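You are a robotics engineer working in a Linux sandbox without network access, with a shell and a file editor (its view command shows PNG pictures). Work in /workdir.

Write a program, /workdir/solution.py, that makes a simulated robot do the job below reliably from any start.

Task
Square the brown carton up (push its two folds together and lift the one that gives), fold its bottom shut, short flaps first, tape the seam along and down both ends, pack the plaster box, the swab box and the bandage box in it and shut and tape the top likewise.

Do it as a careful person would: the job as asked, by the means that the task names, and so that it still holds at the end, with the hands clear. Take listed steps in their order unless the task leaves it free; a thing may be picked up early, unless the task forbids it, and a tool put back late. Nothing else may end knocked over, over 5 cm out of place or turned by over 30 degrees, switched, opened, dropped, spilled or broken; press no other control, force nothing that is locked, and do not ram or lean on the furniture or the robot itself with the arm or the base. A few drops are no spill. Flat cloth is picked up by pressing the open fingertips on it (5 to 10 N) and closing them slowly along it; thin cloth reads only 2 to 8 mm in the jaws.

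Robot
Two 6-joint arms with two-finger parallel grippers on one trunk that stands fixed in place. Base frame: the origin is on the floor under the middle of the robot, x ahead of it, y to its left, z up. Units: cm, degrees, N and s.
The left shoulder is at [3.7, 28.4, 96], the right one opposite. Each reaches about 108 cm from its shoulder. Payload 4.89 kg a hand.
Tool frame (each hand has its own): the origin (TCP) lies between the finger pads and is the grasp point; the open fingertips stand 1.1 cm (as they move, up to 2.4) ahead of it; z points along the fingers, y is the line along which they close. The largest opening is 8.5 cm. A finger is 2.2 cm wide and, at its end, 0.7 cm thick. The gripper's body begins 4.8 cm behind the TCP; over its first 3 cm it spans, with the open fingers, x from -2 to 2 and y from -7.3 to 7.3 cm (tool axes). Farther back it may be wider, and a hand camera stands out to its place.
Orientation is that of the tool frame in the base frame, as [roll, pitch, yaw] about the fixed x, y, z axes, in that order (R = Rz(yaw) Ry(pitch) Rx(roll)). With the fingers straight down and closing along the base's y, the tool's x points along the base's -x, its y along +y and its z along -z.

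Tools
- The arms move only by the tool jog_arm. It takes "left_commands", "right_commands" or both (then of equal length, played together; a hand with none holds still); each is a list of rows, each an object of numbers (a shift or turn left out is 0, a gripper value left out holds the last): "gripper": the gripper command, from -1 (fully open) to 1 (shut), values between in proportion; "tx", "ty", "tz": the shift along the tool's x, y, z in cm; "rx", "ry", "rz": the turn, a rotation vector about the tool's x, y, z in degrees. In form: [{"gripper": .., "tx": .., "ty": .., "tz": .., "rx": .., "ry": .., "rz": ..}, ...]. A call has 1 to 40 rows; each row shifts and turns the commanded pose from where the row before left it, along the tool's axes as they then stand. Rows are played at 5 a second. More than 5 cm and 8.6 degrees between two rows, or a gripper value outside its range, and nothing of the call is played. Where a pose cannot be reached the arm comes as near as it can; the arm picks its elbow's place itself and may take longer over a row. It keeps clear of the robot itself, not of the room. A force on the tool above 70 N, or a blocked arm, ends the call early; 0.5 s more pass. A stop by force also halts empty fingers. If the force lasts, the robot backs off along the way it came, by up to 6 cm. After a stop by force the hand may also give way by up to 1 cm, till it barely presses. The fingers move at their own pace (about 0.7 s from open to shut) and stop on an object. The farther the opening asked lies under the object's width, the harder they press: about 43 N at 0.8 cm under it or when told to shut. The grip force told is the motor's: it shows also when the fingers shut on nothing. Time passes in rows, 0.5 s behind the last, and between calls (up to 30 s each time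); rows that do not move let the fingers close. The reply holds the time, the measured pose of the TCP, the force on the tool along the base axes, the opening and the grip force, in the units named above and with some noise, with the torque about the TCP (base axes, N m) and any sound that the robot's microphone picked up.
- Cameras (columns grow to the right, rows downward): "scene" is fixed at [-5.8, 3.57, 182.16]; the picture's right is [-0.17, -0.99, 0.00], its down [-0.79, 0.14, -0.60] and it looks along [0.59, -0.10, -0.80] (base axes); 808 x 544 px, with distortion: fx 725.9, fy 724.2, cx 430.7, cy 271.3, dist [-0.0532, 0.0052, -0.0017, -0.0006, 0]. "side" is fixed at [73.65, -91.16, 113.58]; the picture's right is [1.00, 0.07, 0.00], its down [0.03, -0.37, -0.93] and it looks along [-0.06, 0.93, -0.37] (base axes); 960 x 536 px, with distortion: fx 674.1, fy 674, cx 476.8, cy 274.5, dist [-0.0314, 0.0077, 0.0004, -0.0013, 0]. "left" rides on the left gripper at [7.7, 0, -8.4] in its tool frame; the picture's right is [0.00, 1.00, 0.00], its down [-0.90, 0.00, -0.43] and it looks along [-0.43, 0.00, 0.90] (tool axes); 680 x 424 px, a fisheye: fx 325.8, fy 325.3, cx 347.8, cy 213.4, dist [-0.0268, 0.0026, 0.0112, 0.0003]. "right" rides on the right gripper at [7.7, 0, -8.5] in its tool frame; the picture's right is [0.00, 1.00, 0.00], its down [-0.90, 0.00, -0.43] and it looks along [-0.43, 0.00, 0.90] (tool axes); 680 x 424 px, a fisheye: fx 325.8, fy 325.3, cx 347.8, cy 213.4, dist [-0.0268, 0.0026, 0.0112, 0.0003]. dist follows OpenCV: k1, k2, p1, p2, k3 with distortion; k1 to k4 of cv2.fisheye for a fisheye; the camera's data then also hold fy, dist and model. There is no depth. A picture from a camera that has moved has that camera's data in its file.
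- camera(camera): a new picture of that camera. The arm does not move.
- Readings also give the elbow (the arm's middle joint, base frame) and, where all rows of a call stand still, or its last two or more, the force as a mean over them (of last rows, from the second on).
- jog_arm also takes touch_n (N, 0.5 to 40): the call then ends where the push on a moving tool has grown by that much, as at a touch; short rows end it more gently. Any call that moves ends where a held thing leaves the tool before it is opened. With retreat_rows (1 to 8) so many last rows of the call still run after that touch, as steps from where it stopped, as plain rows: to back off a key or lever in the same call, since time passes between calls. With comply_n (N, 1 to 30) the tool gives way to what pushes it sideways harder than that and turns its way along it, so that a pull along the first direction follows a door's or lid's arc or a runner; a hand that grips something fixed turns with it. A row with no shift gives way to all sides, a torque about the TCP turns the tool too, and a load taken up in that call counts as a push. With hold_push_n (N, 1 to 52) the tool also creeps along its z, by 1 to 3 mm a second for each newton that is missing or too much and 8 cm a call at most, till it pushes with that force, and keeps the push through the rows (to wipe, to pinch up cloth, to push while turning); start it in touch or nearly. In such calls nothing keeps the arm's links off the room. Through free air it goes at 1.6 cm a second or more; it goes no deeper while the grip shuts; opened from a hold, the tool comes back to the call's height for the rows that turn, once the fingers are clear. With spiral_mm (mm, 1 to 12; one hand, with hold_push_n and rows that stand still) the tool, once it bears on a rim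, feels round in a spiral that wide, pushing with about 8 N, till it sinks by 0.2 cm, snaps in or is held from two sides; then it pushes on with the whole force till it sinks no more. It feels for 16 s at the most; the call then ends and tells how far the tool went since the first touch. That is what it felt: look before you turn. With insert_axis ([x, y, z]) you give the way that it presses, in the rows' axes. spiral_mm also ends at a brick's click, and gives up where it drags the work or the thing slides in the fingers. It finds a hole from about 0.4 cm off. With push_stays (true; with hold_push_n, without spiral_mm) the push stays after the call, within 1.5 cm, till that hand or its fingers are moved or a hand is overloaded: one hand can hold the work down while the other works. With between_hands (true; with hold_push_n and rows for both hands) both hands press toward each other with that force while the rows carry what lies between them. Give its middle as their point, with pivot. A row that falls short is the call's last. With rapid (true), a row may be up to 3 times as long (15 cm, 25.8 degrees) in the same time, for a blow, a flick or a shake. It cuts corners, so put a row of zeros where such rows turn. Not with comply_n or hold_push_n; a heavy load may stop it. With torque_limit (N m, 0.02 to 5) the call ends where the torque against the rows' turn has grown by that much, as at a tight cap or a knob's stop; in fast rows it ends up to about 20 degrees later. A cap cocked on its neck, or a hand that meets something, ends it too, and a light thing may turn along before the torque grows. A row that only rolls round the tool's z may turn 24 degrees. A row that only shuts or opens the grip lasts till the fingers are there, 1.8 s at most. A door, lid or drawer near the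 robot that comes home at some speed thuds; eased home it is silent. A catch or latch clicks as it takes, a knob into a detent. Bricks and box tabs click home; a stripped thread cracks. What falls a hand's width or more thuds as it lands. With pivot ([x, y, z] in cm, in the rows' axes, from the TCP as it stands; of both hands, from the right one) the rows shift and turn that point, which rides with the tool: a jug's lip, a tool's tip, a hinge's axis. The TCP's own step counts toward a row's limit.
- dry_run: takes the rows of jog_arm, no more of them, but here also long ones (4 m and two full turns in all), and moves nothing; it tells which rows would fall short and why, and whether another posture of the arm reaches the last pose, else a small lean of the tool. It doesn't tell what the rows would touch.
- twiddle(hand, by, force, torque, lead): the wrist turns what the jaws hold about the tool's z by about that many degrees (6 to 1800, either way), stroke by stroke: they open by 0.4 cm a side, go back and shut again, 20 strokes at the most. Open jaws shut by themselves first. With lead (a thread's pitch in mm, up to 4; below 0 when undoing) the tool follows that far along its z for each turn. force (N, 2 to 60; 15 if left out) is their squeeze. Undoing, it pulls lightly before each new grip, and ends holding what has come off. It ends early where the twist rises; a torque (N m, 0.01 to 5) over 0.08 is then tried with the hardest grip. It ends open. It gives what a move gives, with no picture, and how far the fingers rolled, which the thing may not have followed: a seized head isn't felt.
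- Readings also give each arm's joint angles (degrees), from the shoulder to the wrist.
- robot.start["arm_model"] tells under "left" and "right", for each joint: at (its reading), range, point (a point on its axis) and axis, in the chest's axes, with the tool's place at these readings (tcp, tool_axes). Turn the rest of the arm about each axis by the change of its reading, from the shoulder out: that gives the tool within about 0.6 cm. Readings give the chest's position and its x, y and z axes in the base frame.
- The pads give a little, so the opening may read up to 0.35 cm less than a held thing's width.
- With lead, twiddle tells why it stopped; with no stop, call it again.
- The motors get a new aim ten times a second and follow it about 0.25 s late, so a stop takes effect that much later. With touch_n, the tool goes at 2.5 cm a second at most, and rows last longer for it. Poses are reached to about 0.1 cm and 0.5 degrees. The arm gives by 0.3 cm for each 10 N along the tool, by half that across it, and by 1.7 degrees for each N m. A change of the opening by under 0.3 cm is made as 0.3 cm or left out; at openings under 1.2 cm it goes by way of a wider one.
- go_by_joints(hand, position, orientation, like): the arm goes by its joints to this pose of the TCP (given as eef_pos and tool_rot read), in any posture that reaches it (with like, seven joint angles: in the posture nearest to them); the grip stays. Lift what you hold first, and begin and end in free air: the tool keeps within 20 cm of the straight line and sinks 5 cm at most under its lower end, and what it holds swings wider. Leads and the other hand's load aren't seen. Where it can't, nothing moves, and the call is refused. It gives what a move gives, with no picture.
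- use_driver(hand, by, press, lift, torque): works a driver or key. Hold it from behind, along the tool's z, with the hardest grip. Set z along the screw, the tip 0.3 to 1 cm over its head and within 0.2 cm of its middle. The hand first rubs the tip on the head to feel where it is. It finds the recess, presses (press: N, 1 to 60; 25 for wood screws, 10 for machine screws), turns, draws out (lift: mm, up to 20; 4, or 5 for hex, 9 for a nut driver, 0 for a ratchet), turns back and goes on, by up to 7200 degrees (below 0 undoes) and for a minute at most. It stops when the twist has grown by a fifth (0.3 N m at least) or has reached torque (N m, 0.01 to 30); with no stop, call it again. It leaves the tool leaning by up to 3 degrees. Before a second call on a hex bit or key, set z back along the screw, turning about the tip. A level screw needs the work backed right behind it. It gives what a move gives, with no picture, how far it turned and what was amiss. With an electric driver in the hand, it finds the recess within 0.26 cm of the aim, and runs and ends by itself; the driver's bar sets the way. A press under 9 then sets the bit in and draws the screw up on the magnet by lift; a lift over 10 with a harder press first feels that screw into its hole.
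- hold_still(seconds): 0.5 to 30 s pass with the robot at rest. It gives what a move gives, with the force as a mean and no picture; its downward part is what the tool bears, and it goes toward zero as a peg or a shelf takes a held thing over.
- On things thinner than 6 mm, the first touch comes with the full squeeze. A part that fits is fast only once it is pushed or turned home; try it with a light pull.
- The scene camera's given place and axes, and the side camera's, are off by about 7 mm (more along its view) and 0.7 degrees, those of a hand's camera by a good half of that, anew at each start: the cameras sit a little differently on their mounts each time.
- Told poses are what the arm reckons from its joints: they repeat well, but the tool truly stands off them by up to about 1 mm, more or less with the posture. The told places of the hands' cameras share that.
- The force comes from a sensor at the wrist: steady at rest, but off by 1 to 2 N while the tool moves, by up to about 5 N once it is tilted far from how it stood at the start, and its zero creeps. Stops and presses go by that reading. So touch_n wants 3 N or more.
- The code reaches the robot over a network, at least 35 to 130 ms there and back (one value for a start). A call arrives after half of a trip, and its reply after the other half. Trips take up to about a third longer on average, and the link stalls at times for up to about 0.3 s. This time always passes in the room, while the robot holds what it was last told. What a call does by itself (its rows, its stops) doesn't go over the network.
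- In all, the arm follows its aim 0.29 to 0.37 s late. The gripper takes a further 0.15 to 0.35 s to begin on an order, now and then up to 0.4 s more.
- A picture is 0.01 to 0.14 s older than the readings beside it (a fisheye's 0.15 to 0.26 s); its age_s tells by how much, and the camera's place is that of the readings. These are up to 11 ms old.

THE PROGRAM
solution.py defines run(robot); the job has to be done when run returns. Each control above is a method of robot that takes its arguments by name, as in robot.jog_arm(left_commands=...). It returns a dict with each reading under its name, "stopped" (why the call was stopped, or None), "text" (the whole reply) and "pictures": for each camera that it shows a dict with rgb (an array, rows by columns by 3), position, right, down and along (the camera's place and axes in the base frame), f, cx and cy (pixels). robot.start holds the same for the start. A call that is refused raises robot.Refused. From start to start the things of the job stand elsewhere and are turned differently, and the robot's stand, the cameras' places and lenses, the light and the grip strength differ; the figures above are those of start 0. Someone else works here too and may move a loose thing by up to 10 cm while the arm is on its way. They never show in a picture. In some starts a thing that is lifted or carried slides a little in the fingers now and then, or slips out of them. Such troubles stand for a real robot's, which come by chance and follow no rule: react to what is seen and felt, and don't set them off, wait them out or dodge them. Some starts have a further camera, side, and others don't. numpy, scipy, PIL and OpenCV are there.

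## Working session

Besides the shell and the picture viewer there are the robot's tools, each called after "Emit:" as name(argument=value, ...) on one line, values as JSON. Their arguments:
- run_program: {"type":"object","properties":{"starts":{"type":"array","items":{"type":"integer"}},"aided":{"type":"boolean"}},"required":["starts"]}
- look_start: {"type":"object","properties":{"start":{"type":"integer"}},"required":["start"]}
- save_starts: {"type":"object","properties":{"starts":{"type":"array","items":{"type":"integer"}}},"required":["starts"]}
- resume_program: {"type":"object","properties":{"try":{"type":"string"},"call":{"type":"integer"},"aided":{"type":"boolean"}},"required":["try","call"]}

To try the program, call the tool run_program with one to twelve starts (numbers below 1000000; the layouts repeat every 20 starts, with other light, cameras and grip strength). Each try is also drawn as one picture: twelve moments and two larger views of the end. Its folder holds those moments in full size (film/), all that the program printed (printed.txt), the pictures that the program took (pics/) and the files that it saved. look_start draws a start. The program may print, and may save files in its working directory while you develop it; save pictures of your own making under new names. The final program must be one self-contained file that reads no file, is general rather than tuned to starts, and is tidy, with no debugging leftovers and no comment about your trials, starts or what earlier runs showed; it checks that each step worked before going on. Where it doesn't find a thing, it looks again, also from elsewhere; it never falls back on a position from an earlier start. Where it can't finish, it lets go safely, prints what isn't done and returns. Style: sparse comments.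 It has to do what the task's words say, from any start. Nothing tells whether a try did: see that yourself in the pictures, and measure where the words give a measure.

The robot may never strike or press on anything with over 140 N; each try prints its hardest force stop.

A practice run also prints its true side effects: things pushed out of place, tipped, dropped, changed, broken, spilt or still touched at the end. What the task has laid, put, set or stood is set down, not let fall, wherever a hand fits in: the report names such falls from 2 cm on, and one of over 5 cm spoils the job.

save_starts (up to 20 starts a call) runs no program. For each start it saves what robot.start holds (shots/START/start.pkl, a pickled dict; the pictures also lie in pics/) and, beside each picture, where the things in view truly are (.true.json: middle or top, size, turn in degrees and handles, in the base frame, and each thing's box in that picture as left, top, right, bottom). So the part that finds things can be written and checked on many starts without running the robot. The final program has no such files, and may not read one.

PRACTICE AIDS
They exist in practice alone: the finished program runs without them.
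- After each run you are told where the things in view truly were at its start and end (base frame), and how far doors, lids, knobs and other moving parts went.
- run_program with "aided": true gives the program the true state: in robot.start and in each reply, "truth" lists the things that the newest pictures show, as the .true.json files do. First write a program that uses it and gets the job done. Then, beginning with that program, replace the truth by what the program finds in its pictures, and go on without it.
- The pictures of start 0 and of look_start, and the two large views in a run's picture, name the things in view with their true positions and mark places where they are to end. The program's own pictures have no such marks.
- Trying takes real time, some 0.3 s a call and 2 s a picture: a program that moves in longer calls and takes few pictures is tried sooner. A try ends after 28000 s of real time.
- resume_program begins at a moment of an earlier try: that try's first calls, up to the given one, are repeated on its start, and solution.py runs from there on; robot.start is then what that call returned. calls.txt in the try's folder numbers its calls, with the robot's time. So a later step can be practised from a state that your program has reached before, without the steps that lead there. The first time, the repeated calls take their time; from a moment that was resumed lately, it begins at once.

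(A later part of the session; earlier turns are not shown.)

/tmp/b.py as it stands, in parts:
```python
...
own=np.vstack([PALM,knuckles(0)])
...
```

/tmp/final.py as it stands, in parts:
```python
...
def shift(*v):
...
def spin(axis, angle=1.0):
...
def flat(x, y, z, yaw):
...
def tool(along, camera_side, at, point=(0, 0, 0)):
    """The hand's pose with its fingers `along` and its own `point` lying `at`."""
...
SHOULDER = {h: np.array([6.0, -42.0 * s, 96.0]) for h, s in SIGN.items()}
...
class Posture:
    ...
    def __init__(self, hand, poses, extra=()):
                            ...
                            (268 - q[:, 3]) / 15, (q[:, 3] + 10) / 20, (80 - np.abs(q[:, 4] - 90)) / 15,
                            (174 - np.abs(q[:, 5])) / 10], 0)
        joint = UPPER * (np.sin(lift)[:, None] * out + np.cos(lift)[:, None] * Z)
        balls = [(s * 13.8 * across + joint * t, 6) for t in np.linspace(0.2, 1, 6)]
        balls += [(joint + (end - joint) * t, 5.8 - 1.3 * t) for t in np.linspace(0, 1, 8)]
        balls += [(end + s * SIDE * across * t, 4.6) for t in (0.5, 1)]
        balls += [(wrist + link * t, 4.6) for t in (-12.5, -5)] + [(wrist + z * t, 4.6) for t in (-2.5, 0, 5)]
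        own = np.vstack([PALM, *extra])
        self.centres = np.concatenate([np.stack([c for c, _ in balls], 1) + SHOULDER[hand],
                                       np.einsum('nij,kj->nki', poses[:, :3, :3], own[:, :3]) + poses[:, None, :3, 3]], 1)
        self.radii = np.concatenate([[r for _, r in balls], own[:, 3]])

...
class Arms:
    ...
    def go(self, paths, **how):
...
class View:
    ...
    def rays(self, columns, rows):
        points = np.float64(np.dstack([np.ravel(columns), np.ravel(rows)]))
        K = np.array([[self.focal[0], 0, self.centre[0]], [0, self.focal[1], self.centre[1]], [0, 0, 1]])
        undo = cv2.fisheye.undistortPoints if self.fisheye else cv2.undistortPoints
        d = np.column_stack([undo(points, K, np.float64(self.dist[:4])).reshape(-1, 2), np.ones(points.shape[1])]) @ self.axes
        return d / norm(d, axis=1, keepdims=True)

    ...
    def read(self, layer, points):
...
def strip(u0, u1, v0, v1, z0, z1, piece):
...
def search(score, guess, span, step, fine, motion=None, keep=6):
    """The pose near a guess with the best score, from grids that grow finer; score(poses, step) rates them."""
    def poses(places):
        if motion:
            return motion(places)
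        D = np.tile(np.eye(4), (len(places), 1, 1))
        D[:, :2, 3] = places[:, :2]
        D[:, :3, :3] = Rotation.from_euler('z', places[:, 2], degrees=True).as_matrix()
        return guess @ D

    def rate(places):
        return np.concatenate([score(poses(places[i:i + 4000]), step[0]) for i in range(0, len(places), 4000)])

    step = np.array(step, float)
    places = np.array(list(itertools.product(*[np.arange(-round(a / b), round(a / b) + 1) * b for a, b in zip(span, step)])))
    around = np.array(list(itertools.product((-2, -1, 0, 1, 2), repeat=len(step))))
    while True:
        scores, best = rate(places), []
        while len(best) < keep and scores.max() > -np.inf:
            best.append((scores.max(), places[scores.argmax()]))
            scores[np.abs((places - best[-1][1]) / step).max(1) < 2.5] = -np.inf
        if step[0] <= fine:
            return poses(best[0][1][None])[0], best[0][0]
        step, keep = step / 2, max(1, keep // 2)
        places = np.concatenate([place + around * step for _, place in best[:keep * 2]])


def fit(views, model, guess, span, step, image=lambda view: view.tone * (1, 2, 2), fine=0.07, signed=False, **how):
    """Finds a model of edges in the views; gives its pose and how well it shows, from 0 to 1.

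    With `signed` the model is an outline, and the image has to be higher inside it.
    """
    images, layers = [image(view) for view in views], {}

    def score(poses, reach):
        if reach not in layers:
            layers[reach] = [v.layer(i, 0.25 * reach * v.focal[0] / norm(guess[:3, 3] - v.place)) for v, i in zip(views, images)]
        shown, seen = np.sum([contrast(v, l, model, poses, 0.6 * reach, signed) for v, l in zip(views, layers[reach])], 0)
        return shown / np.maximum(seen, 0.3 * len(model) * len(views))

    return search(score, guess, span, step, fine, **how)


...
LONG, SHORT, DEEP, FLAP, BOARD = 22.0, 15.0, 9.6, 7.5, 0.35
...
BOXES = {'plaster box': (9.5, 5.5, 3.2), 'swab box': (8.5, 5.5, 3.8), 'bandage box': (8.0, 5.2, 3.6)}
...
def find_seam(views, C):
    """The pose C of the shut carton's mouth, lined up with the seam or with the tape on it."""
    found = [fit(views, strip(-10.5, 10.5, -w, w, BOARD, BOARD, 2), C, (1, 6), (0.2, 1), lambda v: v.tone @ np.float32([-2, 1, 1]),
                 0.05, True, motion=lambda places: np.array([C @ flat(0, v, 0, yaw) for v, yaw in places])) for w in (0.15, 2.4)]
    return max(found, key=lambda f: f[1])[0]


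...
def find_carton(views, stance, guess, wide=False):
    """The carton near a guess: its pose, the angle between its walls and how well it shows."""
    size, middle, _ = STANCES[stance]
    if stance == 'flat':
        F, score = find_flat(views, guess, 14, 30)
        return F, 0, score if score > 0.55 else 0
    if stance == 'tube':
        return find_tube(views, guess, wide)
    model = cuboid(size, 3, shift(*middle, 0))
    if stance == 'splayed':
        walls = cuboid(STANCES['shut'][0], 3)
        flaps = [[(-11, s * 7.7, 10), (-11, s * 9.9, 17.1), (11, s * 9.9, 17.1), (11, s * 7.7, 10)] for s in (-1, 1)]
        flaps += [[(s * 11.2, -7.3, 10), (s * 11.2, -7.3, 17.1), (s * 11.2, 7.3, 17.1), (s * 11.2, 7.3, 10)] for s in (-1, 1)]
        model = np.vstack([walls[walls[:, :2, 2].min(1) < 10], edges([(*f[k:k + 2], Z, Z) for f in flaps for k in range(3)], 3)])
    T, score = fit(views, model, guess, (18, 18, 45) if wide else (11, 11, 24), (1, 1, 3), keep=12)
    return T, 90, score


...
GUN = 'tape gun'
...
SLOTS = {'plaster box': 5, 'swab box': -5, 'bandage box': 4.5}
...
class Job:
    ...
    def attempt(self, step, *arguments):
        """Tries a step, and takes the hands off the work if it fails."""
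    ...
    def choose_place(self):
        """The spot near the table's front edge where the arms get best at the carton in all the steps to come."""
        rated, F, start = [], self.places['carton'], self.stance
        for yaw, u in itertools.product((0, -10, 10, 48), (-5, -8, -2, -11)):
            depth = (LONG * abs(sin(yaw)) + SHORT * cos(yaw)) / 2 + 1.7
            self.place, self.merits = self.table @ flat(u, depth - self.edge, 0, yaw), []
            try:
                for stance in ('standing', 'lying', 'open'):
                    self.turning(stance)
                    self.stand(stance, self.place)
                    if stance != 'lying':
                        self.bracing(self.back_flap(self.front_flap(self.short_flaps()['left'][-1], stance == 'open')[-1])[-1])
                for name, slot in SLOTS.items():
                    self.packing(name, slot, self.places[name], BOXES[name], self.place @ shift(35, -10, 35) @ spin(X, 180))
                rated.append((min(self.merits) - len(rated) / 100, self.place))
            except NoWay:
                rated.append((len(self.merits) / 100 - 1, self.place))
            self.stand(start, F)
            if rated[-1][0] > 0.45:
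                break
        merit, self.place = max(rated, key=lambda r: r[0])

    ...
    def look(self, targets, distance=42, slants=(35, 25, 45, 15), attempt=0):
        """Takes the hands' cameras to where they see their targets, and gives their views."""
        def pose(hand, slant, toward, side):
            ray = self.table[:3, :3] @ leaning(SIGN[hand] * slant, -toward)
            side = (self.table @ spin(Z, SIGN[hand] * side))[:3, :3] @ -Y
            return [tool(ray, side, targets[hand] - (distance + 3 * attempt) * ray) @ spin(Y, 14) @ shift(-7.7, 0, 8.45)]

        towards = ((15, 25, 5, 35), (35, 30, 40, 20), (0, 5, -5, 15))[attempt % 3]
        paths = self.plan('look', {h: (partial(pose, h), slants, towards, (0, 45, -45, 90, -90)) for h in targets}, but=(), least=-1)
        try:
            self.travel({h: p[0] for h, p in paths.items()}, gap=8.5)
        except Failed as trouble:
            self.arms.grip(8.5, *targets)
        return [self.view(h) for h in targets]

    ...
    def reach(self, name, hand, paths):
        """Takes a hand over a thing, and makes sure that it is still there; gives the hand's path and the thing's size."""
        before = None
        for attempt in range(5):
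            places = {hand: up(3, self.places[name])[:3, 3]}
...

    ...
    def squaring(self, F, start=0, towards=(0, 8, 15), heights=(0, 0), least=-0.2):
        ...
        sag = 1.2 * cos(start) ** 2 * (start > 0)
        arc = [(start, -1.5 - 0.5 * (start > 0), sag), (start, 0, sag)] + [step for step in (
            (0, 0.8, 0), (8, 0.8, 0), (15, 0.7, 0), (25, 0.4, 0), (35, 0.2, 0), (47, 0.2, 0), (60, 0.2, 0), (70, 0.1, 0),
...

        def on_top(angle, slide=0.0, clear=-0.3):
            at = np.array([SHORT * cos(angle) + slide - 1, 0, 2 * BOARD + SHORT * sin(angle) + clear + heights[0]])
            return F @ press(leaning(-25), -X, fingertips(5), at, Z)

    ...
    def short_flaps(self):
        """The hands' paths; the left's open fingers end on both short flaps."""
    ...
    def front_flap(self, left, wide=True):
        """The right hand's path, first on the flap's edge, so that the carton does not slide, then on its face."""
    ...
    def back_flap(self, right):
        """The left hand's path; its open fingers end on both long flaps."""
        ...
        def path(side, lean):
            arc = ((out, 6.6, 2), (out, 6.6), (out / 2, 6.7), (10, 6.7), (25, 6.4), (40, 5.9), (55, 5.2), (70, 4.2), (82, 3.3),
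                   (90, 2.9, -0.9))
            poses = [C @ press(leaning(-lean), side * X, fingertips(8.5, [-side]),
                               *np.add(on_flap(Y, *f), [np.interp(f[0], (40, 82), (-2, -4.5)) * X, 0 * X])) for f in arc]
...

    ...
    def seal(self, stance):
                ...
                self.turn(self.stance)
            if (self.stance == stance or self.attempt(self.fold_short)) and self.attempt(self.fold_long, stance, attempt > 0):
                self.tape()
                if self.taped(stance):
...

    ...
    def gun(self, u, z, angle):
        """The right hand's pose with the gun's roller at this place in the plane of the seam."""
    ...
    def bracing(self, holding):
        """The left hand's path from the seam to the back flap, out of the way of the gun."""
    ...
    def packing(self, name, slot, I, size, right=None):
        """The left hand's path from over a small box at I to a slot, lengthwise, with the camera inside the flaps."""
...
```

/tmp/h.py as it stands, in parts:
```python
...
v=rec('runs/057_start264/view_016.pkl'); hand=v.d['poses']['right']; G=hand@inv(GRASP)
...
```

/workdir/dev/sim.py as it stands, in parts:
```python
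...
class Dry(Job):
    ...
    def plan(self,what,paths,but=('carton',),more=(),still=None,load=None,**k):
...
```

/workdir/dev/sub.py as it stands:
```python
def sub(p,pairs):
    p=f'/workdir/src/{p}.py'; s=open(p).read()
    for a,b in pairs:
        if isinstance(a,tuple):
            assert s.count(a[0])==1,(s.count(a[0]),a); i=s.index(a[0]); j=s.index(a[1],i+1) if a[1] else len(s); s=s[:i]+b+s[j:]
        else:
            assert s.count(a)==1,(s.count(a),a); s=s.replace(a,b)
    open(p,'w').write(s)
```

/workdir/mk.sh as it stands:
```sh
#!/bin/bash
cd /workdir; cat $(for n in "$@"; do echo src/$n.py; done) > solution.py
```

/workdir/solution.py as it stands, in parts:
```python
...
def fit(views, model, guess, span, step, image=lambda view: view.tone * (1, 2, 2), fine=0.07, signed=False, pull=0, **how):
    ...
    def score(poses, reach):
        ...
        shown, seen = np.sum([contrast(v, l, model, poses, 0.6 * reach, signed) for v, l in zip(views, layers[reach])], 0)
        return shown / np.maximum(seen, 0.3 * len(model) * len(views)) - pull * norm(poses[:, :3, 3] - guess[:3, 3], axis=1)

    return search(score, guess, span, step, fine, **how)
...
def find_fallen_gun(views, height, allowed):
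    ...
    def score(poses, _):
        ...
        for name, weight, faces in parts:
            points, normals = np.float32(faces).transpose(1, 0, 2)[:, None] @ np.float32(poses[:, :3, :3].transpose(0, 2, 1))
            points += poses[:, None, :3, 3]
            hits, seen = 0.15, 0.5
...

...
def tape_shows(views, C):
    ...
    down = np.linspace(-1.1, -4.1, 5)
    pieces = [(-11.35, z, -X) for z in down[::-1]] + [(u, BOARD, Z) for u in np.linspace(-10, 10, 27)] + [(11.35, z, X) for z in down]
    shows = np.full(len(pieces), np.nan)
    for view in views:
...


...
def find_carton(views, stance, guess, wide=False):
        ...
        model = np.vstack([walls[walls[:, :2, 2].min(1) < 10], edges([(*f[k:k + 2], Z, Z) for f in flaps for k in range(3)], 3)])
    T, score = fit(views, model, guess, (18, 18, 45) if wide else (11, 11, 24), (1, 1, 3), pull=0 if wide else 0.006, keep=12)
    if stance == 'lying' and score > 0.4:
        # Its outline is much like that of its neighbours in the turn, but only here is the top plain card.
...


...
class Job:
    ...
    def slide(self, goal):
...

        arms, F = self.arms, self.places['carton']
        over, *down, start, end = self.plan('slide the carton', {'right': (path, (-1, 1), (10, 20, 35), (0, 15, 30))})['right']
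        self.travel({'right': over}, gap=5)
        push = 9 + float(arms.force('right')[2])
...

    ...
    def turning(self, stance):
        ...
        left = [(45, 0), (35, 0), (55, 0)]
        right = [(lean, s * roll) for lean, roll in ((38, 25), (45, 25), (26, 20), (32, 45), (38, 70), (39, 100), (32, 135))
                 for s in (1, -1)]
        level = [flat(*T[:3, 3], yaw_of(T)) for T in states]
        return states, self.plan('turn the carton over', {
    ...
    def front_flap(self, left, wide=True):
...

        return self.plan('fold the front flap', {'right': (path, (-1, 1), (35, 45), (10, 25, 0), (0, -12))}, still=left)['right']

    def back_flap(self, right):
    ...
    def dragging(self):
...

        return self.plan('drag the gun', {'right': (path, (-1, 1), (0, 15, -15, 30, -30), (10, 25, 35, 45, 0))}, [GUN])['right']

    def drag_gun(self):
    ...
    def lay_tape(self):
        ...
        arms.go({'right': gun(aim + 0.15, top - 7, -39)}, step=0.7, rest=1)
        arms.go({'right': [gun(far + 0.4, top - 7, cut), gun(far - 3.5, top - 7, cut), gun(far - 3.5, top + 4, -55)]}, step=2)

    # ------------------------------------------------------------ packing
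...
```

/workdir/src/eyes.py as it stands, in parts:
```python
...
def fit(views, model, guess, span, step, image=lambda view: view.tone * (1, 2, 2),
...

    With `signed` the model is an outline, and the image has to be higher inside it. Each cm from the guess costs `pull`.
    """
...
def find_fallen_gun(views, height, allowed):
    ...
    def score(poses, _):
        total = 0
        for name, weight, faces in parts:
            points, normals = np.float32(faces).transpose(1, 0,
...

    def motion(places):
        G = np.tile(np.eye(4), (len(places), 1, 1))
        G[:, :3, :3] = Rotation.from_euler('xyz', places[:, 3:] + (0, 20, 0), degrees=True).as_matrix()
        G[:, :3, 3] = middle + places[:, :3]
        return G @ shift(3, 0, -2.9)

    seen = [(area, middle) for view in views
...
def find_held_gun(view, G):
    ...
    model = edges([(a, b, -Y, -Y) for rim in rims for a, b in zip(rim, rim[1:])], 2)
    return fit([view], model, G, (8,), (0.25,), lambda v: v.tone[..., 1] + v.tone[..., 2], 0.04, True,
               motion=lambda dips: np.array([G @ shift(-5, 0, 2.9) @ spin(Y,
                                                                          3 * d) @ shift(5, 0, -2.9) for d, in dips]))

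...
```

```bash
cd /workdir && cp /tmp/src_prewrap/{core,eyes,steps}.py src/ && cat > /tmp/e.py <<'E'
exec(open('dev/sub.py').read())
sub('core',[("""        self.centres = np.concatenate([np.stack([c for c, _ in balls], 1) + SHOULDER[hand],
                                       np.einsum('nij,kj->nki', poses[:, :3, :3], own[:, :3]) + poses[:, None, :3, 3]], 1)
""","""        carried = np.einsum('nij,kj->nki', poses[:, :3, :3], own[:, :3]) + poses[:, None, :3, 3]
        self.centres = np.concatenate([np.stack([c for c, _ in balls], 1) + SHOULDER[hand], carried], 1)
""")])
sub('eyes',[("""        d = np.column_stack([undo(points, K, np.float64(self.dist[:4])).reshape(-1, 2), np.ones(points.shape[1])]) @ self.axes
""","""        plain = undo(points, K, np.float64(self.dist[:4])).reshape(-1, 2)
        d = np.column_stack([plain, np.ones(len(plain))]) @ self.axes
"""),
("""    places = np.array(list(itertools.product(*[np.arange(-round(a / b), round(a / b) + 1) * b for a, b in zip(span, step)])))
""","""    grid = [np.arange(-round(a / b), round(a / b) + 1) * b for a, b in zip(span, step)]
    places = np.array(list(itertools.product(*grid)))
"""),
("With `signed` the model is an outline, and the image has to be higher inside it. Each cm from the guess costs `pull`.","With `signed` the model is an outline, and the image has to be higher inside it.\n    Each cm from the guess costs `pull`."),
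("""        return shown / np.maximum(seen, 0.3 * len(model) * len(views)) - pull * norm(poses[:, :3, 3] - guess[:3, 3], axis=1)
""","""        off = norm(poses[:, :3, 3] - guess[:3, 3], axis=1)
        return shown / np.maximum(seen, 0.3 * len(model) * len(views)) - pull * off
"""),
("""            points, normals = np.float32(faces).transpose(1, 0, 2)[:, None] @ np.float32(poses[:, :3, :3].transpose(0, 2, 1))
""","""            points, normals = np.float32(faces).transpose(1, 0, 2)[:, None] @ R
"""),
("""        total = 0
        for name, weight, faces in parts:""","""        total, R = 0, np.float32(poses[:, :3, :3].transpose(0, 2, 1))
        for name, weight, faces in parts:"""),
("""    return fit([view], model, G, (8,), (0.25,), lambda v: v.tone[..., 1] + v.tone[..., 2], 0.04, True,
               motion=lambda dips: np.array([G @ shift(-5, 0, 2.9) @ spin(Y, 3 * d) @ shift(5, 0, -2.9) for d, in dips]))
""","""    grip = shift(-5, 0, 2.9)
    return fit([view], model, G, (8,), (0.25,), lambda v: v.tone[..., 1] + v.tone[..., 2], 0.04, True,
               motion=lambda dips: np.array([G @ grip @ spin(Y, 3 * d) @ inv(grip) for d, in dips]))
"""),
(("    found = [fit(views, strip(-10.5, 10.5, -w, w","    return max(found, key=lambda f: f[1])[0]"),"""    def motion(places):
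        return np.array([C @ flat(0, v, 0, yaw) for v, yaw in places])

    found = [fit(views, strip(-10.5, 10.5, -w, w, BOARD, BOARD, 2), C, (1, 6), (0.2, 1),
                 lambda v: v.tone @ np.float32([-2, 1, 1]), 0.05, True, motion=motion) for w in (0.15, 2.4)]
"""),
("""    pieces = [(-11.35, z, -X) for z in down[::-1]] + [(u, BOARD, Z) for u in np.linspace(-10, 10, 27)] + [(11.35, z, X) for z in down]
""","""    pieces = [*[(-11.35, z, -X) for z in down[::-1]], *[(u, BOARD, Z) for u in np.linspace(-10, 10, 27)],
              *[(11.35, z, X) for z in down]]
"""),
("""        flaps += [[(s * 11.2, -7.3, 10), (s * 11.2, -7.3, 17.1), (s * 11.2, 7.3, 17.1), (s * 11.2, 7.3, 10)] for s in (-1, 1)]
""","""        flaps += [[(u, -7.3, 10), (u, -7.3, 17.1), (u, 7.3, 17.1), (u, 7.3, 10)] for u in (-11.2, 11.2)]
"""),
("""    T, score = fit(views, model, guess, (18, 18, 45) if wide else (11, 11, 24), (1, 1, 3), pull=0 if wide else 0.006, keep=12)
""","""    span, pull = ((18, 18, 45), 0) if wide else ((11, 11, 24), 0.006)
    T, score = fit(views, model, guess, span, (1, 1, 3), pull=pull, keep=12)
""")])
sub('steps',[("""                        self.bracing(self.back_flap(self.front_flap(self.short_flaps()['left'][-1], stance == 'open')[-1])[-1])
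""","""                        right = self.front_flap(self.short_flaps()['left'][-1], stance == 'open')[-1]
                        self.bracing(self.back_flap(right)[-1])
"""),
("""                for name, slot in SLOTS.items():
                    self.packing(name, slot, self.places[name], BOXES[name], self.place @ shift(35, -10, 35) @ spin(X, 180))
""","""                right = self.place @ shift(35, -10, 35) @ spin(X, 180)
                for name, slot in SLOTS.items():
                    self.packing(name, slot, self.places[name], BOXES[name], right)
"""),
("""            return [tool(ray, side, targets[hand] - (distance + 3 * attempt) * ray) @ spin(Y, 14) @ shift(-7.7, 0, 8.45)]
""","""            camera = tool(ray, side, targets[hand] - (distance + 3 * attempt) * ray)
            return [camera @ spin(Y, 14) @ shift(-7.7, 0, 8.45)]
"""),
("""        paths = self.plan('look', {h: (partial(pose, h), slants, towards, (0, 45, -45, 90, -90)) for h in targets}, but=(), least=-1)
""","""        choices = {h: (partial(pose, h), slants, towards, (0, 45, -45, 90, -90)) for h in targets}
        paths = self.plan('look', choices, but=(), least=-1)
"""),
("Takes a hand over a thing, and makes sure that it is still there; gives the hand's path and the thing's size.","Takes a hand over a thing and makes sure that it is still there; gives the path and the thing's size."),
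(("        arc = [(start, -1.5 - 0.5","\n        def on_top"),"""        arc = ((0, 0.8, 0), (8, 0.8, 0), (15, 0.7, 0), (25, 0.4, 0), (35, 0.2, 0), (47, 0.2, 0), (60, 0.2, 0),
               (70, 0.1, 0), (80, 0, 0.05), (88, 0, 0.3))
        arc = [(start, -1.5 - 0.5 * (start > 0), sag), (start, 0, sag),
               *[step for step in arc if step[0] >= start + 5 * (start > 0)]]
"""),
("""        over, *down, start, end = self.plan('slide the carton', {'right': (path, (-1, 1), (10, 20, 35), (0, 15, 30))})['right']
""","""        choices = path, (-1, 1), (10, 20, 35), (0, 15, 30)
        over, *down, start, end = self.plan('slide the carton', {'right': choices})['right']
"""),
("""        right = [(lean, s * roll) for lean, roll in ((38, 25), (45, 25), (26, 20), (32, 45), (38, 70), (39, 100), (32, 135))
                 for s in (1, -1)]
""","""        right = (38, 25), (45, 25), (26, 20), (32, 45), (38, 70), (39, 100), (32, 135)
        right = [(lean, s * roll) for lean, roll in right for s in (1, -1)]
"""),
("""        return self.plan('fold the front flap', {'right': (path, (-1, 1), (35, 45), (10, 25, 0), (0, -12))}, still=left)['right']
""","""        choices = path, (-1, 1), (35, 45), (10, 25, 0), (0, -12)
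        return self.plan('fold the front flap', {'right': choices}, still=left)['right']
"""),
("""            arc = ((out, 6.6, 2), (out, 6.6), (out / 2, 6.7), (10, 6.7), (25, 6.4), (40, 5.9), (55, 5.2), (70, 4.2), (82, 3.3),
                   (90, 2.9, -0.9))
""","""            arc = ((out, 6.6, 2), (out, 6.6), (out / 2, 6.7), (10, 6.7), (25, 6.4), (40, 5.9), (55, 5.2), (70, 4.2),
                   (82, 3.3), (90, 2.9, -0.9))
"""),
("""            if (self.stance == stance or self.attempt(self.fold_short)) and self.attempt(self.fold_long, stance, attempt > 0):
""","""            folded = self.stance == stance or self.attempt(self.fold_short)
            if folded and self.attempt(self.fold_long, stance, attempt > 0):
"""),
("""        return self.plan('drag the gun', {'right': (path, (-1, 1), (0, 15, -15, 30, -30), (10, 25, 35, 45, 0))}, [GUN])['right']
""","""        choices = path, (-1, 1), (0, 15, -15, 30, -30), (10, 25, 35, 45, 0)
        return self.plan('drag the gun', {'right': choices}, [GUN])['right']
"""),
("""        arms.go({'right': [gun(far + 0.4, top - 7, cut), gun(far - 3.5, top - 7, cut), gun(far - 3.5, top + 4, -55)]}, step=2)
""","""        away = [gun(far + 0.4, top - 7, cut), gun(far - 3.5, top - 7, cut), gun(far - 3.5, top + 4, -55)]
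        arms.go({'right': away}, step=2)
""")])
E
python3 /tmp/e.py && python3 dev/wrap.py | grep -c . ; python3 final.py; ./mk.sh core eyes steps dev t1; python3 dev/sim.py | cut -c1-150
```

```text
26
1759 lines; longest 120
0 rows 1962 ease 0.45 1.02 room 3.6 2.1 apart 4.5 | ROOM None 0.83 | PLACE 0.38 [-11.  -20.1] 0
1 rows 1956 ease 1.12 1.13 room 0.7 2.1 apart 4.5 | ROOM None 0.71 | PLACE 0.33 [ -5.  -18.3] 10 | route -0.42
2 rows 1960 ease 1.64 1.11 room 1.4 2.1 apart 4.5 | ROOM [ 3. -3.] 0.5 | ROOM None 0.7 | PLACE 0.4 [ -8.  -20.1] 0
3 rows 2176 ease 1.28 0.25 room 0.9 -0.1 apart 3.6 | ROOM [ 6.4 -2.1] 0.46 | ROOM None 0.66 | PLACE 0.16 [ -8.  -14.4] 48 | route -0.84 | take the gun
4 rows 1963 ease 0.63 1.04 room 1.7 2.1 apart 2.5 | ROOM None 0.47 | square the carton 0.27  | square the carton 0.27  | PLACE 0.43 [ -8.  -18.3] 10 |
5 rows 1980 ease 0.43 0.70 room 2.4 2.1 apart 2.1 | ROOM None 0.83 | PLACE 0.25 [ -5.  -20.1] 0 | hold the carton from behind 0.25 
6 rows 1924 ease 0.88 0.96 room 3.5 2.1 apart 4.4 | ROOM None 1.2 | PLACE 0.4 [ -8.  -20.1] 0
7 rows 2011 ease 1.40 1.02 room 3.3 2.1 apart 4.5 | ROOM [-3.  0.] 0.55 | ROOM None 0.75 | PLACE 0.34 [ -8.  -18.3] 10
8 rows 1993 ease 0.92 1.21 room 3.8 2.1 apart 4.5 | ROOM [-6.   0.6] 0.78 | ROOM None 0.98 | PLACE 0.4 [ -8.  -20.1] 0
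9 rows 2184 ease 0.52 0.56 room 2.9 2.0 apart 3.3 | ROOM [-6.4 -1.9] 0.74 | ROOM None 0.94 | PLACE 0.4 [ -8.  -20.1] 0 | take the gun -0.26  | take th
10 rows 1936 ease 1.57 0.93 room 3.0 2.1 apart 4.5 | ROOM None 0.83 | PLACE 0.44 [ -5.  -18.3] 10
11 rows 1954 ease 0.95 1.39 room 0.9 2.1 apart 2.5 | ROOM None 0.7 | PLACE 0.33 [-11.  -20.1] 0 | route -0.32 | route -0.33 | pack the bandage box 0.3
12 rows 2001 ease 1.00 0.85 room 3.7 2.1 apart 4.3 | ROOM [-0.3 -3. ] 0.76 | ROOM None 0.96 | PLACE 0.4 [ -8.  -20.1] 0
13 rows 1908 ease 1.69 1.00 room 1.5 2.1 apart 4.5 | ROOM None 0.83 | PLACE 0.4 [ -8.  -20.1] 0
14 rows 1993 ease 1.45 0.83 room 2.3 2.1 apart 4.5 | ROOM [-5.9  0.9] 0.49 | ROOM None 0.69 | PLACE 0.38 [-11.  -20.1] 0
15 rows 2040 ease 0.78 1.06 room 4.4 2.1 apart 4.5 | ROOM [-3.  -0.4] 0.6 | ROOM None 0.8 | PLACE 0.38 [-11.  -20.1] 0
16 rows 1921 ease 0.87 0.68 room 3.8 2.1 apart 4.5 | ROOM None 0.83 | PLACE 0.4 [ -8.  -20.1] 0
17 rows 1977 ease 1.31 0.24 room 3.2 2.6 apart 1.6 | ROOM None 0.44 | square the carton 0.24  | square the carton 0.24  | PLACE 0.41 [ -5.  -20.1] 0
18 rows 2010 ease 0.31 0.64 room 3.0 2.1 apart 3.7 | ROOM [-0. -3.] 0.84 | ROOM None 1.04 | PLACE 0.4 [ -8.  -20.1] 0
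19 rows 2029 ease 1.12 1.12 room 3.4 2.1 apart 4.3 | ROOM [-6.   0.7] 0.47 | ROOM None 0.67 | PLACE 0.4 [ -8.  -20.1] 0
```

Emit:
run_program(starts=[280,281,283,285,287,288,289,291,292,293,294,299])

```text
start 280: the program ran to its end; ended at 606 s after 216 calls; force stops 0; side effects: none; picture: runs/059_start280/film.png
truly, at the start (base frame, cm): brown carton middle [72.1, -14.2, 72.2], turned -45.0 degrees; plaster box middle [44.4, -0.7, 73.6], turned 177.0 degrees; brown carton inside top [69.1, -17.1, 79.8], turned -45.0 degrees; swab box middle [53.0, 6.9, 73.9], turned -32.0 degrees; bandage box middle [67.6, 12.2, 73.8], turned -40.0 degrees; brown carton front bottom flap middle [66.0, -20.3, 72.2], turned to 0.0 degrees (shut 90.0, open 0.0); brown carton left bottom flap middle [63.8, -17.5, 72.8], turned to 0.0 degrees (shut 90.0, open 0.0); brown carton back bottom flap middle [76.6, -30.9, 73.1], turned to 0.0 degrees (shut 90.0, open 0.0); brown carton right bottom flap middle [79.3, -33.1, 72.4], turned to -0.0 degrees (shut 90.0, open 0.0); brown carton left wall middle [69.6, -11.7, 72.8], turned to 2.0 degrees (shut 90.0, open 0.0); brown carton back wall middle [82.7, -24.8, 73.1], turned to 178.0 degrees (shut 90.0, open 0.0); brown carton right wall middle [85.2, -27.3, 72.4], turned to 2.0 degrees (shut 90.0, open 0.0); brown carton left top flap middle [75.4, -5.9, 72.8], turned to 0.0 degrees (shut 90.0, open 0.0); brown carton front top flap middle [78.2, -8.1, 72.2], turned to 0.0 degrees (shut 90.0, open 0.0); brown carton back top flap middle [88.8, -18.7, 73.1], turned to 0.0 degrees (shut 90.0, open 0.0)
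truly, at the end (base frame, cm): brown carton middle [71.3, -10.6, 77.0], turned -42.0 degrees; plaster box middle [70.0, -19.3, 74.3], turned 139.0 degrees; brown carton inside top [66.1, -16.3, 72.8], turned -42.0 degrees; swab box middle [62.3, -12.6, 74.6], turned 138.0 degrees; bandage box middle [69.1, -18.8, 77.7], turned -42.0 degrees; brown carton left top flap middle [60.6, -11.4, 81.4], turned to 90.0 degrees (shut 90.0, open 0.0); brown carton right top flap middle [71.6, -21.2, 81.4], turned to 90.0 degrees (shut 90.0, open 0.0); brown carton left wall middle [57.8, -8.8, 77.0], turned to 90.0 degrees (shut 90.0, open 0.0); brown carton right wall middle [74.5, -23.8, 77.0], turned to 90.0 degrees (shut 90.0, open 0.0); brown carton back top flap middle [63.5, -19.2, 81.8], turned to 90.1 degrees (shut 90.0, open 0.0); brown carton front top flap middle [68.7, -13.4, 81.8], turned to 90.3 degrees (shut 90.0, open 0.0); brown carton left bottom flap middle [60.6, -11.4, 72.5], turned to 89.7 degrees (shut 90.0, open 0.0); brown carton back wall middle [61.0, -22.0, 77.0], turned to 90.0 degrees (shut 90.0, open 0.0); brown carton right bottom flap middle [71.6, -21.2, 72.5], turned to 89.7 degrees (shut 90.0, open 0.0); brown carton back bottom flap middle [63.5, -19.2, 72.2], turned to 90.0 degrees (shut 90.0, open 0.0); brown carton front bottom flap middle [68.7, -13.4, 72.2], turned to 90.0 degrees (shut 90.0, open 0.0)
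truly, parts that move: brown carton front bottom flap turns from 90 (shut) to 0 (open) degrees: 0 at the start, -1.4 to 90.5 on the way, 90 at the end; brown carton left bottom flap turns from 90 (shut) to 0 (open) degrees: 0 at the start, 0 to 101.6 on the way, 89.7 at the end; brown carton back bottom flap turns from 90 (shut) to 0 (open) degrees: 0 at the start, -3.2 to 90.3 on the way, 90 at the end; brown carton right bottom flap turns from 90 (shut) to 0 (open) degrees: -0 at the start, -0 to 93.8 on the way, 89.7 at the end; brown carton left wall turns from 90 (shut) to 0 (open) degrees: 2 at the start, 2 to 134.5 on the way, 90 at the end; brown carton back wall turns from 90 (shut) to 0 (open) degrees: 178 at the start, 45.5 to 178 on the way, 90 at the end; brown carton right wall turns from 90 (shut) to 0 (open) degrees: 2 at the start, 2 to 134.5 on the way, 90 at the end; brown carton left top flap turns from 90 (shut) to 0 (open) degrees: 0 at the start, 0 to 97.7 on the way, 90 at the end
The carton is packed, and taped at both ends.
605.2 shut

start 281: the program ran to its end; ended at 618 s after 221 calls; force stops 0; side effects: none; picture: runs/059_start281/film.png
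truly, at the start (base frame, cm): brown carton middle [52.7, -5.6, 72.2], turned -51.0 degrees; plaster box middle [29.4, 8.2, 73.6], turned 31.0 degrees; brown carton inside top [49.4, -8.2, 79.8], turned -51.0 degrees; swab box middle [42.2, 13.5, 73.9], turned 50.0 degrees; bandage box middle [49.4, 22.9, 73.8], turned 48.0 degrees; brown carton right wall middle [64.2, -20.1, 72.4], turned to 2.0 degrees (shut 90.0, open 0.0); brown carton right bottom flap middle [57.8, -25.2, 72.4], turned to -0.0 degrees (shut 90.0, open 0.0); brown carton back wall middle [62.0, -17.3, 73.1], turned to 178.0 degrees (shut 90.0, open 0.0); brown carton right top flap middle [70.7, -14.9, 72.4], turned to -0.0 degrees (shut 90.0, open 0.0); brown carton back bottom flap middle [55.3, -22.7, 73.1], turned to 0.0 degrees (shut 90.0, open 0.0); brown carton back top flap middle [68.8, -11.9, 73.1], turned to 0.0 degrees (shut 90.0, open 0.0); brown carton left top flap middle [57.0, 2.3, 72.8], turned to 0.0 degrees (shut 90.0, open 0.0); brown carton front top flap middle [59.4, -0.2, 72.2], turned to 0.0 degrees (shut 90.0, open 0.0); brown carton left wall middle [50.5, -2.8, 72.8], turned to 2.0 degrees (shut 90.0, open 0.0); red tape gun middle [95.5, -32.0, 74.9], turned 29.0 degrees; carton leaflet middle [81.4, 2.9, 85.3], turned -43.0 degrees
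truly, at the end (base frame, cm): brown carton middle [62.1, -8.6, 77.0], turned -38.0 degrees; plaster box middle [61.1, -17.5, 74.3], turned -37.0 degrees; brown carton inside top [57.4, -14.7, 72.8], turned -38.0 degrees; swab box middle [53.5, -11.9, 74.6], turned 143.0 degrees; bandage box middle [60.6, -17.4, 77.7], turned -37.0 degrees; brown carton left top flap middle [51.5, -10.2, 81.4], turned to 90.0 degrees (shut 90.0, open 0.0); brown carton left wall middle [48.5, -7.9, 77.0], turned to 90.3 degrees (shut 90.0, open 0.0); brown carton right top flap middle [63.2, -19.1, 81.4], turned to 90.0 degrees (shut 90.0, open 0.0); brown carton right wall middle [66.2, -21.5, 77.0], turned to 90.3 degrees (shut 90.0, open 0.0); brown carton front top flap middle [59.8, -11.6, 81.8], turned to 90.3 degrees (shut 90.0, open 0.0); brown carton back top flap middle [55.0, -17.7, 81.8], turned to 90.1 degrees (shut 90.0, open 0.0); brown carton left bottom flap middle [51.5, -10.2, 72.5], turned to 89.7 degrees (shut 90.0, open 0.0); brown carton back wall middle [52.6, -20.7, 77.0], turned to 89.7 degrees (shut 90.0, open 0.0); brown carton right bottom flap middle [63.2, -19.1, 72.5], turned to 89.7 degrees (shut 90.0, open 0.0); brown carton front bottom flap middle [59.8, -11.6, 72.2], turned to 90.0 degrees (shut 90.0, open 0.0); brown carton back bottom flap middle [55.0, -17.7, 72.2], turned to 90.0 degrees (shut 90.0, open 0.0)
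truly, parts that move: brown carton right wall turns from 90 (shut) to 0 (open) degrees: 2 at the start, 2 to 134.9 on the way, 90.3 at the end; brown carton right bottom flap turns from 90 (shut) to 0 (open) degrees: -0 at the start, -0 to 94.2 on the way, 89.7 at the end; brown carton back wall turns from 90 (shut) to 0 (open) degrees: 178 at the start, 45.1 to 178 on the way, 89.7 at the end; brown carton right top flap turns from 90 (shut) to 0 (open) degrees: -0 at the start, -0 to 91 on the way, 90 at the end; brown carton back bottom flap turns from 90 (shut) to 0 (open) degrees: 0 at the start, -1.5 to 90.3 on the way, 90 at the end; brown carton back top flap turns from 90 (shut) to 0 (open) degrees: 0 at the start, -41.5 to 90.4 on the way, 90.1 at the end; brown carton left top flap turns from 90 (shut) to 0 (open) degrees: 0 at the start, 0 to 97.8 on the way, 90 at the end; brown carton front top flap turns from 90 (shut) to 0 (open) degrees: 0 at the start, -32.7 to 90.3 on the way, 90.3 at the end
The carton is packed, and taped at both ends.
618.0 shut

start 283: the program ran to its end; ended at 752 s after 286 calls; force stops 0; side effects: none; picture: runs/059_start283/film.png
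truly, at the start (base frame, cm): brown carton middle [40.9, -14.1, 72.2], turned -99.0 degrees; plaster box middle [31.5, 13.5, 73.6], turned -103.0 degrees; brown carton inside top [36.8, -13.4, 79.8], turned -99.0 degrees; swab box middle [41.6, 7.5, 73.9], turned -87.0 degrees; bandage box middle [52.6, 12.3, 73.8], turned 164.0 degrees; carton leaflet middle [64.5, -23.2, 85.3], turned -90.0 degrees; brown carton back top flap middle [47.2, -30.2, 73.1], turned to 0.0 degrees (shut 90.0, open 0.0); brown carton right top flap middle [46.2, -33.6, 72.4], turned to -0.0 degrees (shut 90.0, open 0.0); brown carton back wall middle [38.6, -28.9, 73.1], turned to 178.0 degrees (shut 90.0, open 0.0); brown carton right wall middle [38.1, -32.4, 72.4], turned to 2.0 degrees (shut 90.0, open 0.0); brown carton front top flap middle [49.5, -15.4, 72.2], turned to 0.0 degrees (shut 90.0, open 0.0); brown carton left top flap middle [49.6, -11.9, 72.8], turned to 0.0 degrees (shut 90.0, open 0.0); brown carton back bottom flap middle [30.1, -27.6, 73.1], turned to 0.0 degrees (shut 90.0, open 0.0); brown carton left wall middle [41.5, -10.6, 72.8], turned to 2.0 degrees (shut 90.0, open 0.0); brown carton right bottom flap middle [29.9, -31.1, 72.4], turned to -0.0 degrees (shut 90.0, open 0.0); brown carton front bottom flap middle [32.4, -12.8, 72.2], turned to 0.0 degrees (shut 90.0, open 0.0)
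truly, at the end (base frame, cm): brown carton middle [37.8, -38.4, 84.4], turned -72.0 degrees; plaster box middle [31.5, 13.5, 73.6], turned -103.0 degrees; brown carton inside top [45.1, -36.0, 88.6], turned -72.0 degrees; swab box middle [41.6, 7.5, 73.9], turned -87.0 degrees; bandage box middle [52.6, 12.3, 73.8], turned 164.0 degrees; brown carton left bottom flap middle [42.8, -28.9, 88.8], turned to 90.0 degrees (shut 90.0, open 0.0); brown carton right bottom flap middle [47.3, -42.9, 88.8], turned to 90.0 degrees (shut 90.0, open 0.0); brown carton left wall middle [41.6, -25.3, 84.4], turned to 91.0 degrees (shut 90.0, open 0.0); brown carton right wall middle [48.6, -46.5, 84.4], turned to 91.0 degrees (shut 90.0, open 0.0); brown carton back bottom flap middle [48.7, -34.6, 89.2], turned to 90.3 degrees (shut 90.0, open 0.0); brown carton front bottom flap middle [41.4, -37.2, 89.2], turned to 90.3 degrees (shut 90.0, open 0.0); brown carton back wall middle [52.3, -33.4, 84.4], turned to 89.0 degrees (shut 90.0, open 0.0); red tape gun middle [52.9, -57.6, 74.9], turned 0.0 degrees; brown carton left top flap middle [41.6, -25.3, 76.2], turned to 0.0 degrees (shut 90.0, open 0.0); carton leaflet middle [65.4, -23.4, 85.3], turned -90.0 degrees; brown carton right top flap middle [48.5, -46.4, 76.2], turned to 1.3 degrees (shut 90.0, open 0.0)
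truly, parts that move: brown carton back top flap turns from 90 (shut) to 0 (open) degrees: 0 at the start, -0.1 to 3.1 on the way, 0.9 at the end; brown carton right top flap turns from 90 (shut) to 0 (open) degrees: -0 at the start, -0 to 1.3 on the way, 1.3 at the end; brown carton back wall turns from 90 (shut) to 0 (open) degrees: 178 at the start, 45.4 to 178 on the way, 89 at the end; brown carton right wall turns from 90 (shut) to 0 (open) degrees: 2 at the start, 2 to 134.6 on the way, 91 at the end; brown carton front top flap turns from 90 (shut) to 0 (open) degrees: 0 at the start, 0 to 2.2 on the way, 0.7 at the end; brown carton left top flap turns from 90 (shut) to 0 (open) degrees: 0 at the start, 0 to 0 on the way, 0 at the end; brown carton back bottom flap turns from 90 (shut) to 0 (open) degrees: 0 at the start, -2.5 to 90.3 on the way, 90.3 at the end; brown carton left wall turns from 90 (shut) to 0 (open) degrees: 2 at the start, 2 to 134.6 on the way, 91 at the end
Stopped: the flaps do not stay shut. Not done: shut and tape its bottom, turn it over, pack the plaster box, pack the swab box, pack the bandage box, shut and tape its top.
752.3 capped

start 285: the program ran to its end; ended at 622 s after 220 calls; force stops 0; side effects: none; picture: runs/059_start285/film.png
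truly, at the start (base frame, cm): brown carton middle [75.4, -16.9, 72.2], turned -51.0 degrees; plaster box middle [46.4, -1.4, 73.6], turned -30.0 degrees; brown carton inside top [72.2, -19.6, 79.8], turned -51.0 degrees; swab box middle [61.1, 2.8, 73.9], turned 30.0 degrees; bandage box middle [60.0, 15.3, 73.8], turned 141.0 degrees; brown carton left bottom flap middle [66.8, -19.4, 72.8], turned to 0.0 degrees (shut 90.0, open 0.0); brown carton front bottom flap middle [68.8, -22.4, 72.2], turned to 0.0 degrees (shut 90.0, open 0.0); brown carton back bottom flap middle [78.3, -34.0, 73.1], turned to 0.0 degrees (shut 90.0, open 0.0); brown carton right bottom flap middle [80.8, -36.4, 72.4], turned to -0.0 degrees (shut 90.0, open 0.0); brown carton left wall middle [73.2, -14.2, 72.8], turned to 2.0 degrees (shut 90.0, open 0.0); brown carton back wall middle [85.0, -28.5, 73.1], turned to 178.0 degrees (shut 90.0, open 0.0); brown carton left top flap middle [79.6, -9.0, 72.8], turned to 0.0 degrees (shut 90.0, open 0.0); brown carton right wall middle [87.2, -31.2, 72.4], turned to 2.0 degrees (shut 90.0, open 0.0)
truly, at the end (base frame, cm): brown carton middle [74.9, -15.1, 77.0], turned -49.0 degrees; plaster box middle [72.3, -24.2, 74.3], turned -48.0 degrees; brown carton inside top [69.2, -20.2, 72.8], turned -49.0 degrees; swab box middle [65.5, -16.9, 74.6], turned 133.0 degrees; bandage box middle [72.0, -23.8, 77.7], turned 132.0 degrees; brown carton left top flap middle [64.3, -14.7, 81.4], turned to 90.0 degrees (shut 90.0, open 0.0); brown carton right top flap middle [74.1, -25.8, 81.4], turned to 90.0 degrees (shut 90.0, open 0.0); brown carton left wall middle [61.8, -11.9, 77.0], turned to 89.3 degrees (shut 90.0, open 0.0); brown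 carton right wall middle [76.6, -28.6, 77.0], turned to 89.3 degrees (shut 90.0, open 0.0); brown carton back top flap middle [66.4, -22.9, 81.8], turned to 90.1 degrees (shut 90.0, open 0.0); brown carton front top flap middle [72.0, -17.6, 81.8], turned to 90.3 degrees (shut 90.0, open 0.0); brown carton left bottom flap middle [64.3, -14.7, 72.5], turned to 89.7 degrees (shut 90.0, open 0.0); brown carton back wall middle [63.5, -25.4, 77.0], turned to 90.7 degrees (shut 90.0, open 0.0); brown carton right bottom flap middle [74.1, -25.8, 72.5], turned to 89.7 degrees (shut 90.0, open 0.0); brown carton back bottom flap middle [66.4, -22.9, 72.2], turned to 90.0 degrees (shut 90.0, open 0.0); brown carton front bottom flap middle [72.0, -17.6, 72.2], turned to 90.0 degrees (shut 90.0, open 0.0)
truly, parts that move: brown carton left bottom flap turns from 90 (shut) to 0 (open) degrees: 0 at the start, 0 to 99.9 on the way, 89.7 at the end; brown carton front bottom flap turns from 90 (shut) to 0 (open) degrees: 0 at the start, 0 to 90.7 on the way, 90 at the end; brown carton back bottom flap turns from 90 (shut) to 0 (open) degrees: 0 at the start, 0 to 90.3 on the way, 90 at the end; brown carton right bottom flap turns from 90 (shut) to 0 (open) degrees: -0 at the start, -0 to 98.2 on the way, 89.7 at the end; brown carton left wall turns from 90 (shut) to 0 (open) degrees: 2 at the start, 2 to 134.6 on the way, 89.3 at the end; brown carton back wall turns from 90 (shut) to 0 (open) degrees: 178 at the start, 45.4 to 178 on the way, 90.7 at the end; brown carton left top flap turns from 90 (shut) to 0 (open) degrees: 0 at the start, 0 to 96.4 on the way, 90 at the end; brown carton right wall turns from 90 (shut) to 0 (open) degrees: 2 at the start, 2 to 134.6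 on the way, 89.3 at the end
The carton is packed, and taped at both ends.
621.9 shut

start 287: the program ran to its end; ended at 633 s after 228 calls; force stops 0; side effects: none; picture: runs/059_start287/film.png
truly, at the start (base frame, cm): brown carton middle [66.7, -10.2, 72.2], turned -44.0 degrees; plaster box middle [40.4, 3.3, 73.6], turned -78.0 degrees; brown carton inside top [63.7, -13.3, 79.8], turned -44.0 degrees; swab box middle [48.6, 12.0, 73.9], turned 65.0 degrees; bandage box middle [56.7, 18.7, 73.8], turned 137.0 degrees; brown carton back bottom flap middle [71.4, -26.9, 73.1], turned to 0.0 degrees (shut 90.0, open 0.0); brown carton right bottom flap middle [74.1, -29.1, 72.4], turned to -0.0 degrees (shut 90.0, open 0.0); brown carton front bottom flap middle [60.7, -16.4, 72.2], turned to 0.0 degrees (shut 90.0, open 0.0); brown carton left bottom flap middle [58.4, -13.7, 72.8], turned to 0.0 degrees (shut 90.0, open 0.0); brown carton back wall middle [77.4, -20.7, 73.1], turned to 178.0 degrees (shut 90.0, open 0.0); brown carton right wall middle [79.9, -23.2, 72.4], turned to 2.0 degrees (shut 90.0, open 0.0); brown carton left wall middle [64.2, -7.8, 72.8], turned to 2.0 degrees (shut 90.0, open 0.0); carton leaflet middle [87.6, 3.7, 85.3], turned -43.0 degrees; brown carton back top flap middle [83.4, -14.6, 73.1], turned to 0.0 degrees (shut 90.0, open 0.0); brown carton left top flap middle [70.0, -1.9, 72.8], turned to 0.0 degrees (shut 90.0, open 0.0); brown carton right top flap middle [85.7, -17.3, 72.4], turned to -0.0 degrees (shut 90.0, open 0.0)
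truly, at the end (base frame, cm): brown carton middle [66.0, -3.0, 77.0], turned -32.0 degrees; plaster box middle [66.2, -12.2, 74.3], turned -32.0 degrees; brown carton inside top [61.9, -9.4, 72.8], turned -32.0 degrees; swab box middle [57.6, -6.9, 74.6], turned 146.0 degrees; bandage box middle [65.4, -12.1, 77.7], turned 147.0 degrees; brown carton left top flap middle [55.9, -5.5, 81.4], turned to 90.0 degrees (shut 90.0, open 0.0); brown carton right top flap middle [68.2, -13.6, 81.4], turned to 90.0 degrees (shut 90.0, open 0.0); brown carton left wall middle [52.6, -3.6, 77.0], turned to 88.4 degrees (shut 90.0, open 0.0); brown carton right wall middle [71.5, -15.6, 77.0], turned to 88.4 degrees (shut 90.0, open 0.0); brown carton back top flap middle [60.1, -12.9, 81.8], turned to 90.1 degrees (shut 90.0, open 0.0); brown carton front top flap middle [63.9, -6.2, 81.8], turned to 90.3 degrees (shut 90.0, open 0.0); brown carton back wall middle [58.1, -16.2, 77.0], turned to 91.6 degrees (shut 90.0, open 0.0); brown carton left bottom flap middle [55.9, -5.5, 72.5], turned to 89.7 degrees (shut 90.0, open 0.0); brown carton right bottom flap middle [68.2, -13.6, 72.5], turned to 89.7 degrees (shut 90.0, open 0.0); red tape gun middle [94.4, -34.8, 74.9], turned 52.0 degrees; brown carton back bottom flap middle [60.1, -12.9, 72.2], turned to 90.0 degrees (shut 90.0, open 0.0)
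truly, parts that move: brown carton back bottom flap turns from 90 (shut) to 0 (open) degrees: 0 at the start, -1.5 to 90.3 on the way, 90 at the end; brown carton right bottom flap turns from 90 (shut) to 0 (open) degrees: -0 at the start, -0 to 97 on the way, 89.7 at the end; brown carton front bottom flap turns from 90 (shut) to 0 (open) degrees: 0 at the start, -1.4 to 90.8 on the way, 90 at the end; brown carton left bottom flap turns from 90 (shut) to 0 (open) degrees: 0 at the start, 0 to 100 on the way, 89.7 at the end; brown carton back wall turns from 90 (shut) to 0 (open) degrees: 178 at the start, 45.6 to 178 on the way, 91.6 at the end; brown carton right wall turns from 90 (shut) to 0 (open) degrees: 2 at the start, 2 to 134.4 on the way, 88.4 at the end; brown carton left wall turns from 90 (shut) to 0 (open) degrees: 2 at the start, 2 to 134.4 on the way, 88.4 at the end; brown carton back top flap turns from 90 (shut) to 0 (open) degrees: 0 at the start, -39.6 to 90.5 on the way, 90.1 at the end
The carton is packed, and taped at both ends.
632.4 shut

start 288: the program ran to its end; ended at 688 s after 248 calls; force stops 0; side effects: none; picture: runs/059_start288/film.png
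truly, at the start (base frame, cm): brown carton middle [71.5, -13.7, 72.2], turned -40.0 degrees; plaster box middle [43.4, 11.0, 73.6], turned -46.0 degrees; brown carton inside top [68.8, -16.9, 79.8], turned -40.0 degrees; swab box middle [49.1, 19.6, 73.9], turned -16.0 degrees; bandage box middle [57.9, 26.6, 73.8], turned 175.0 degrees; brown carton left bottom flap middle [63.5, -17.7, 72.8], turned to 0.0 degrees (shut 90.0, open 0.0); brown carton front bottom flap middle [65.9, -20.3, 72.2], turned to 0.0 degrees (shut 90.0, open 0.0); brown carton left wall middle [68.8, -11.4, 72.8], turned to 2.0 degrees (shut 90.0, open 0.0); brown carton back bottom flap middle [77.4, -29.9, 73.1], turned to 0.0 degrees (shut 90.0, open 0.0); carton leaflet middle [91.9, 6.0, 85.3], turned -45.0 degrees; brown carton right bottom flap middle [80.3, -31.9, 72.4], turned to -0.0 degrees (shut 90.0, open 0.0); brown carton left top flap middle [74.1, -5.1, 72.8], turned to 0.0 degrees (shut 90.0, open 0.0); brown carton back wall middle [82.9, -23.3, 73.1], turned to 178.0 degrees (shut 90.0, open 0.0); brown carton front top flap middle [77.1, -7.1, 72.2], turned to 0.0 degrees (shut 90.0, open 0.0); brown carton right wall middle [85.6, -25.6, 72.4], turned to 2.0 degrees (shut 90.0, open 0.0)
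truly, at the end (base frame, cm): brown carton middle [71.3, -4.3, 77.0], turned -48.0 degrees; plaster box middle [69.0, -13.2, 74.3], turned -47.0 degrees; brown carton inside top [65.6, -9.4, 72.8], turned -48.0 degrees; swab box middle [62.1, -5.7, 74.6], turned 131.0 degrees; bandage box middle [68.5, -12.8, 77.7], turned 132.0 degrees; brown carton left top flap middle [60.7, -4.0, 81.4], turned to 90.0 degrees (shut 90.0, open 0.0); brown carton right top flap middle [70.6, -14.9, 81.4], turned to 90.0 degrees (shut 90.0, open 0.0); brown carton left wall middle [58.1, -1.1, 77.0], turned to 89.7 degrees (shut 90.0, open 0.0); brown carton right wall middle [73.1, -17.7, 77.0], turned to 89.7 degrees (shut 90.0, open 0.0); brown carton back top flap middle [62.8, -12.1, 81.8], turned to 89.7 degrees (shut 90.0, open 0.0); brown carton front top flap middle [68.5, -6.8, 81.8], turned to 90.3 degrees (shut 90.0, open 0.0); brown carton left bottom flap middle [60.7, -4.0, 72.5], turned to 89.7 degrees (shut 90.0, open 0.0); brown carton back wall middle [60.0, -14.6, 77.0], turned to 90.3 degrees (shut 90.0, open 0.0); brown carton right bottom flap middle [70.6, -14.9, 72.5], turned to 89.7 degrees (shut 90.0, open 0.0); brown carton back bottom flap middle [62.8, -12.1, 72.2], turned to 90.0 degrees (shut 90.0, open 0.0); brown carton front bottom flap middle [68.5, -6.8, 72.2], turned to 90.0 degrees (shut 90.0, open 0.0)
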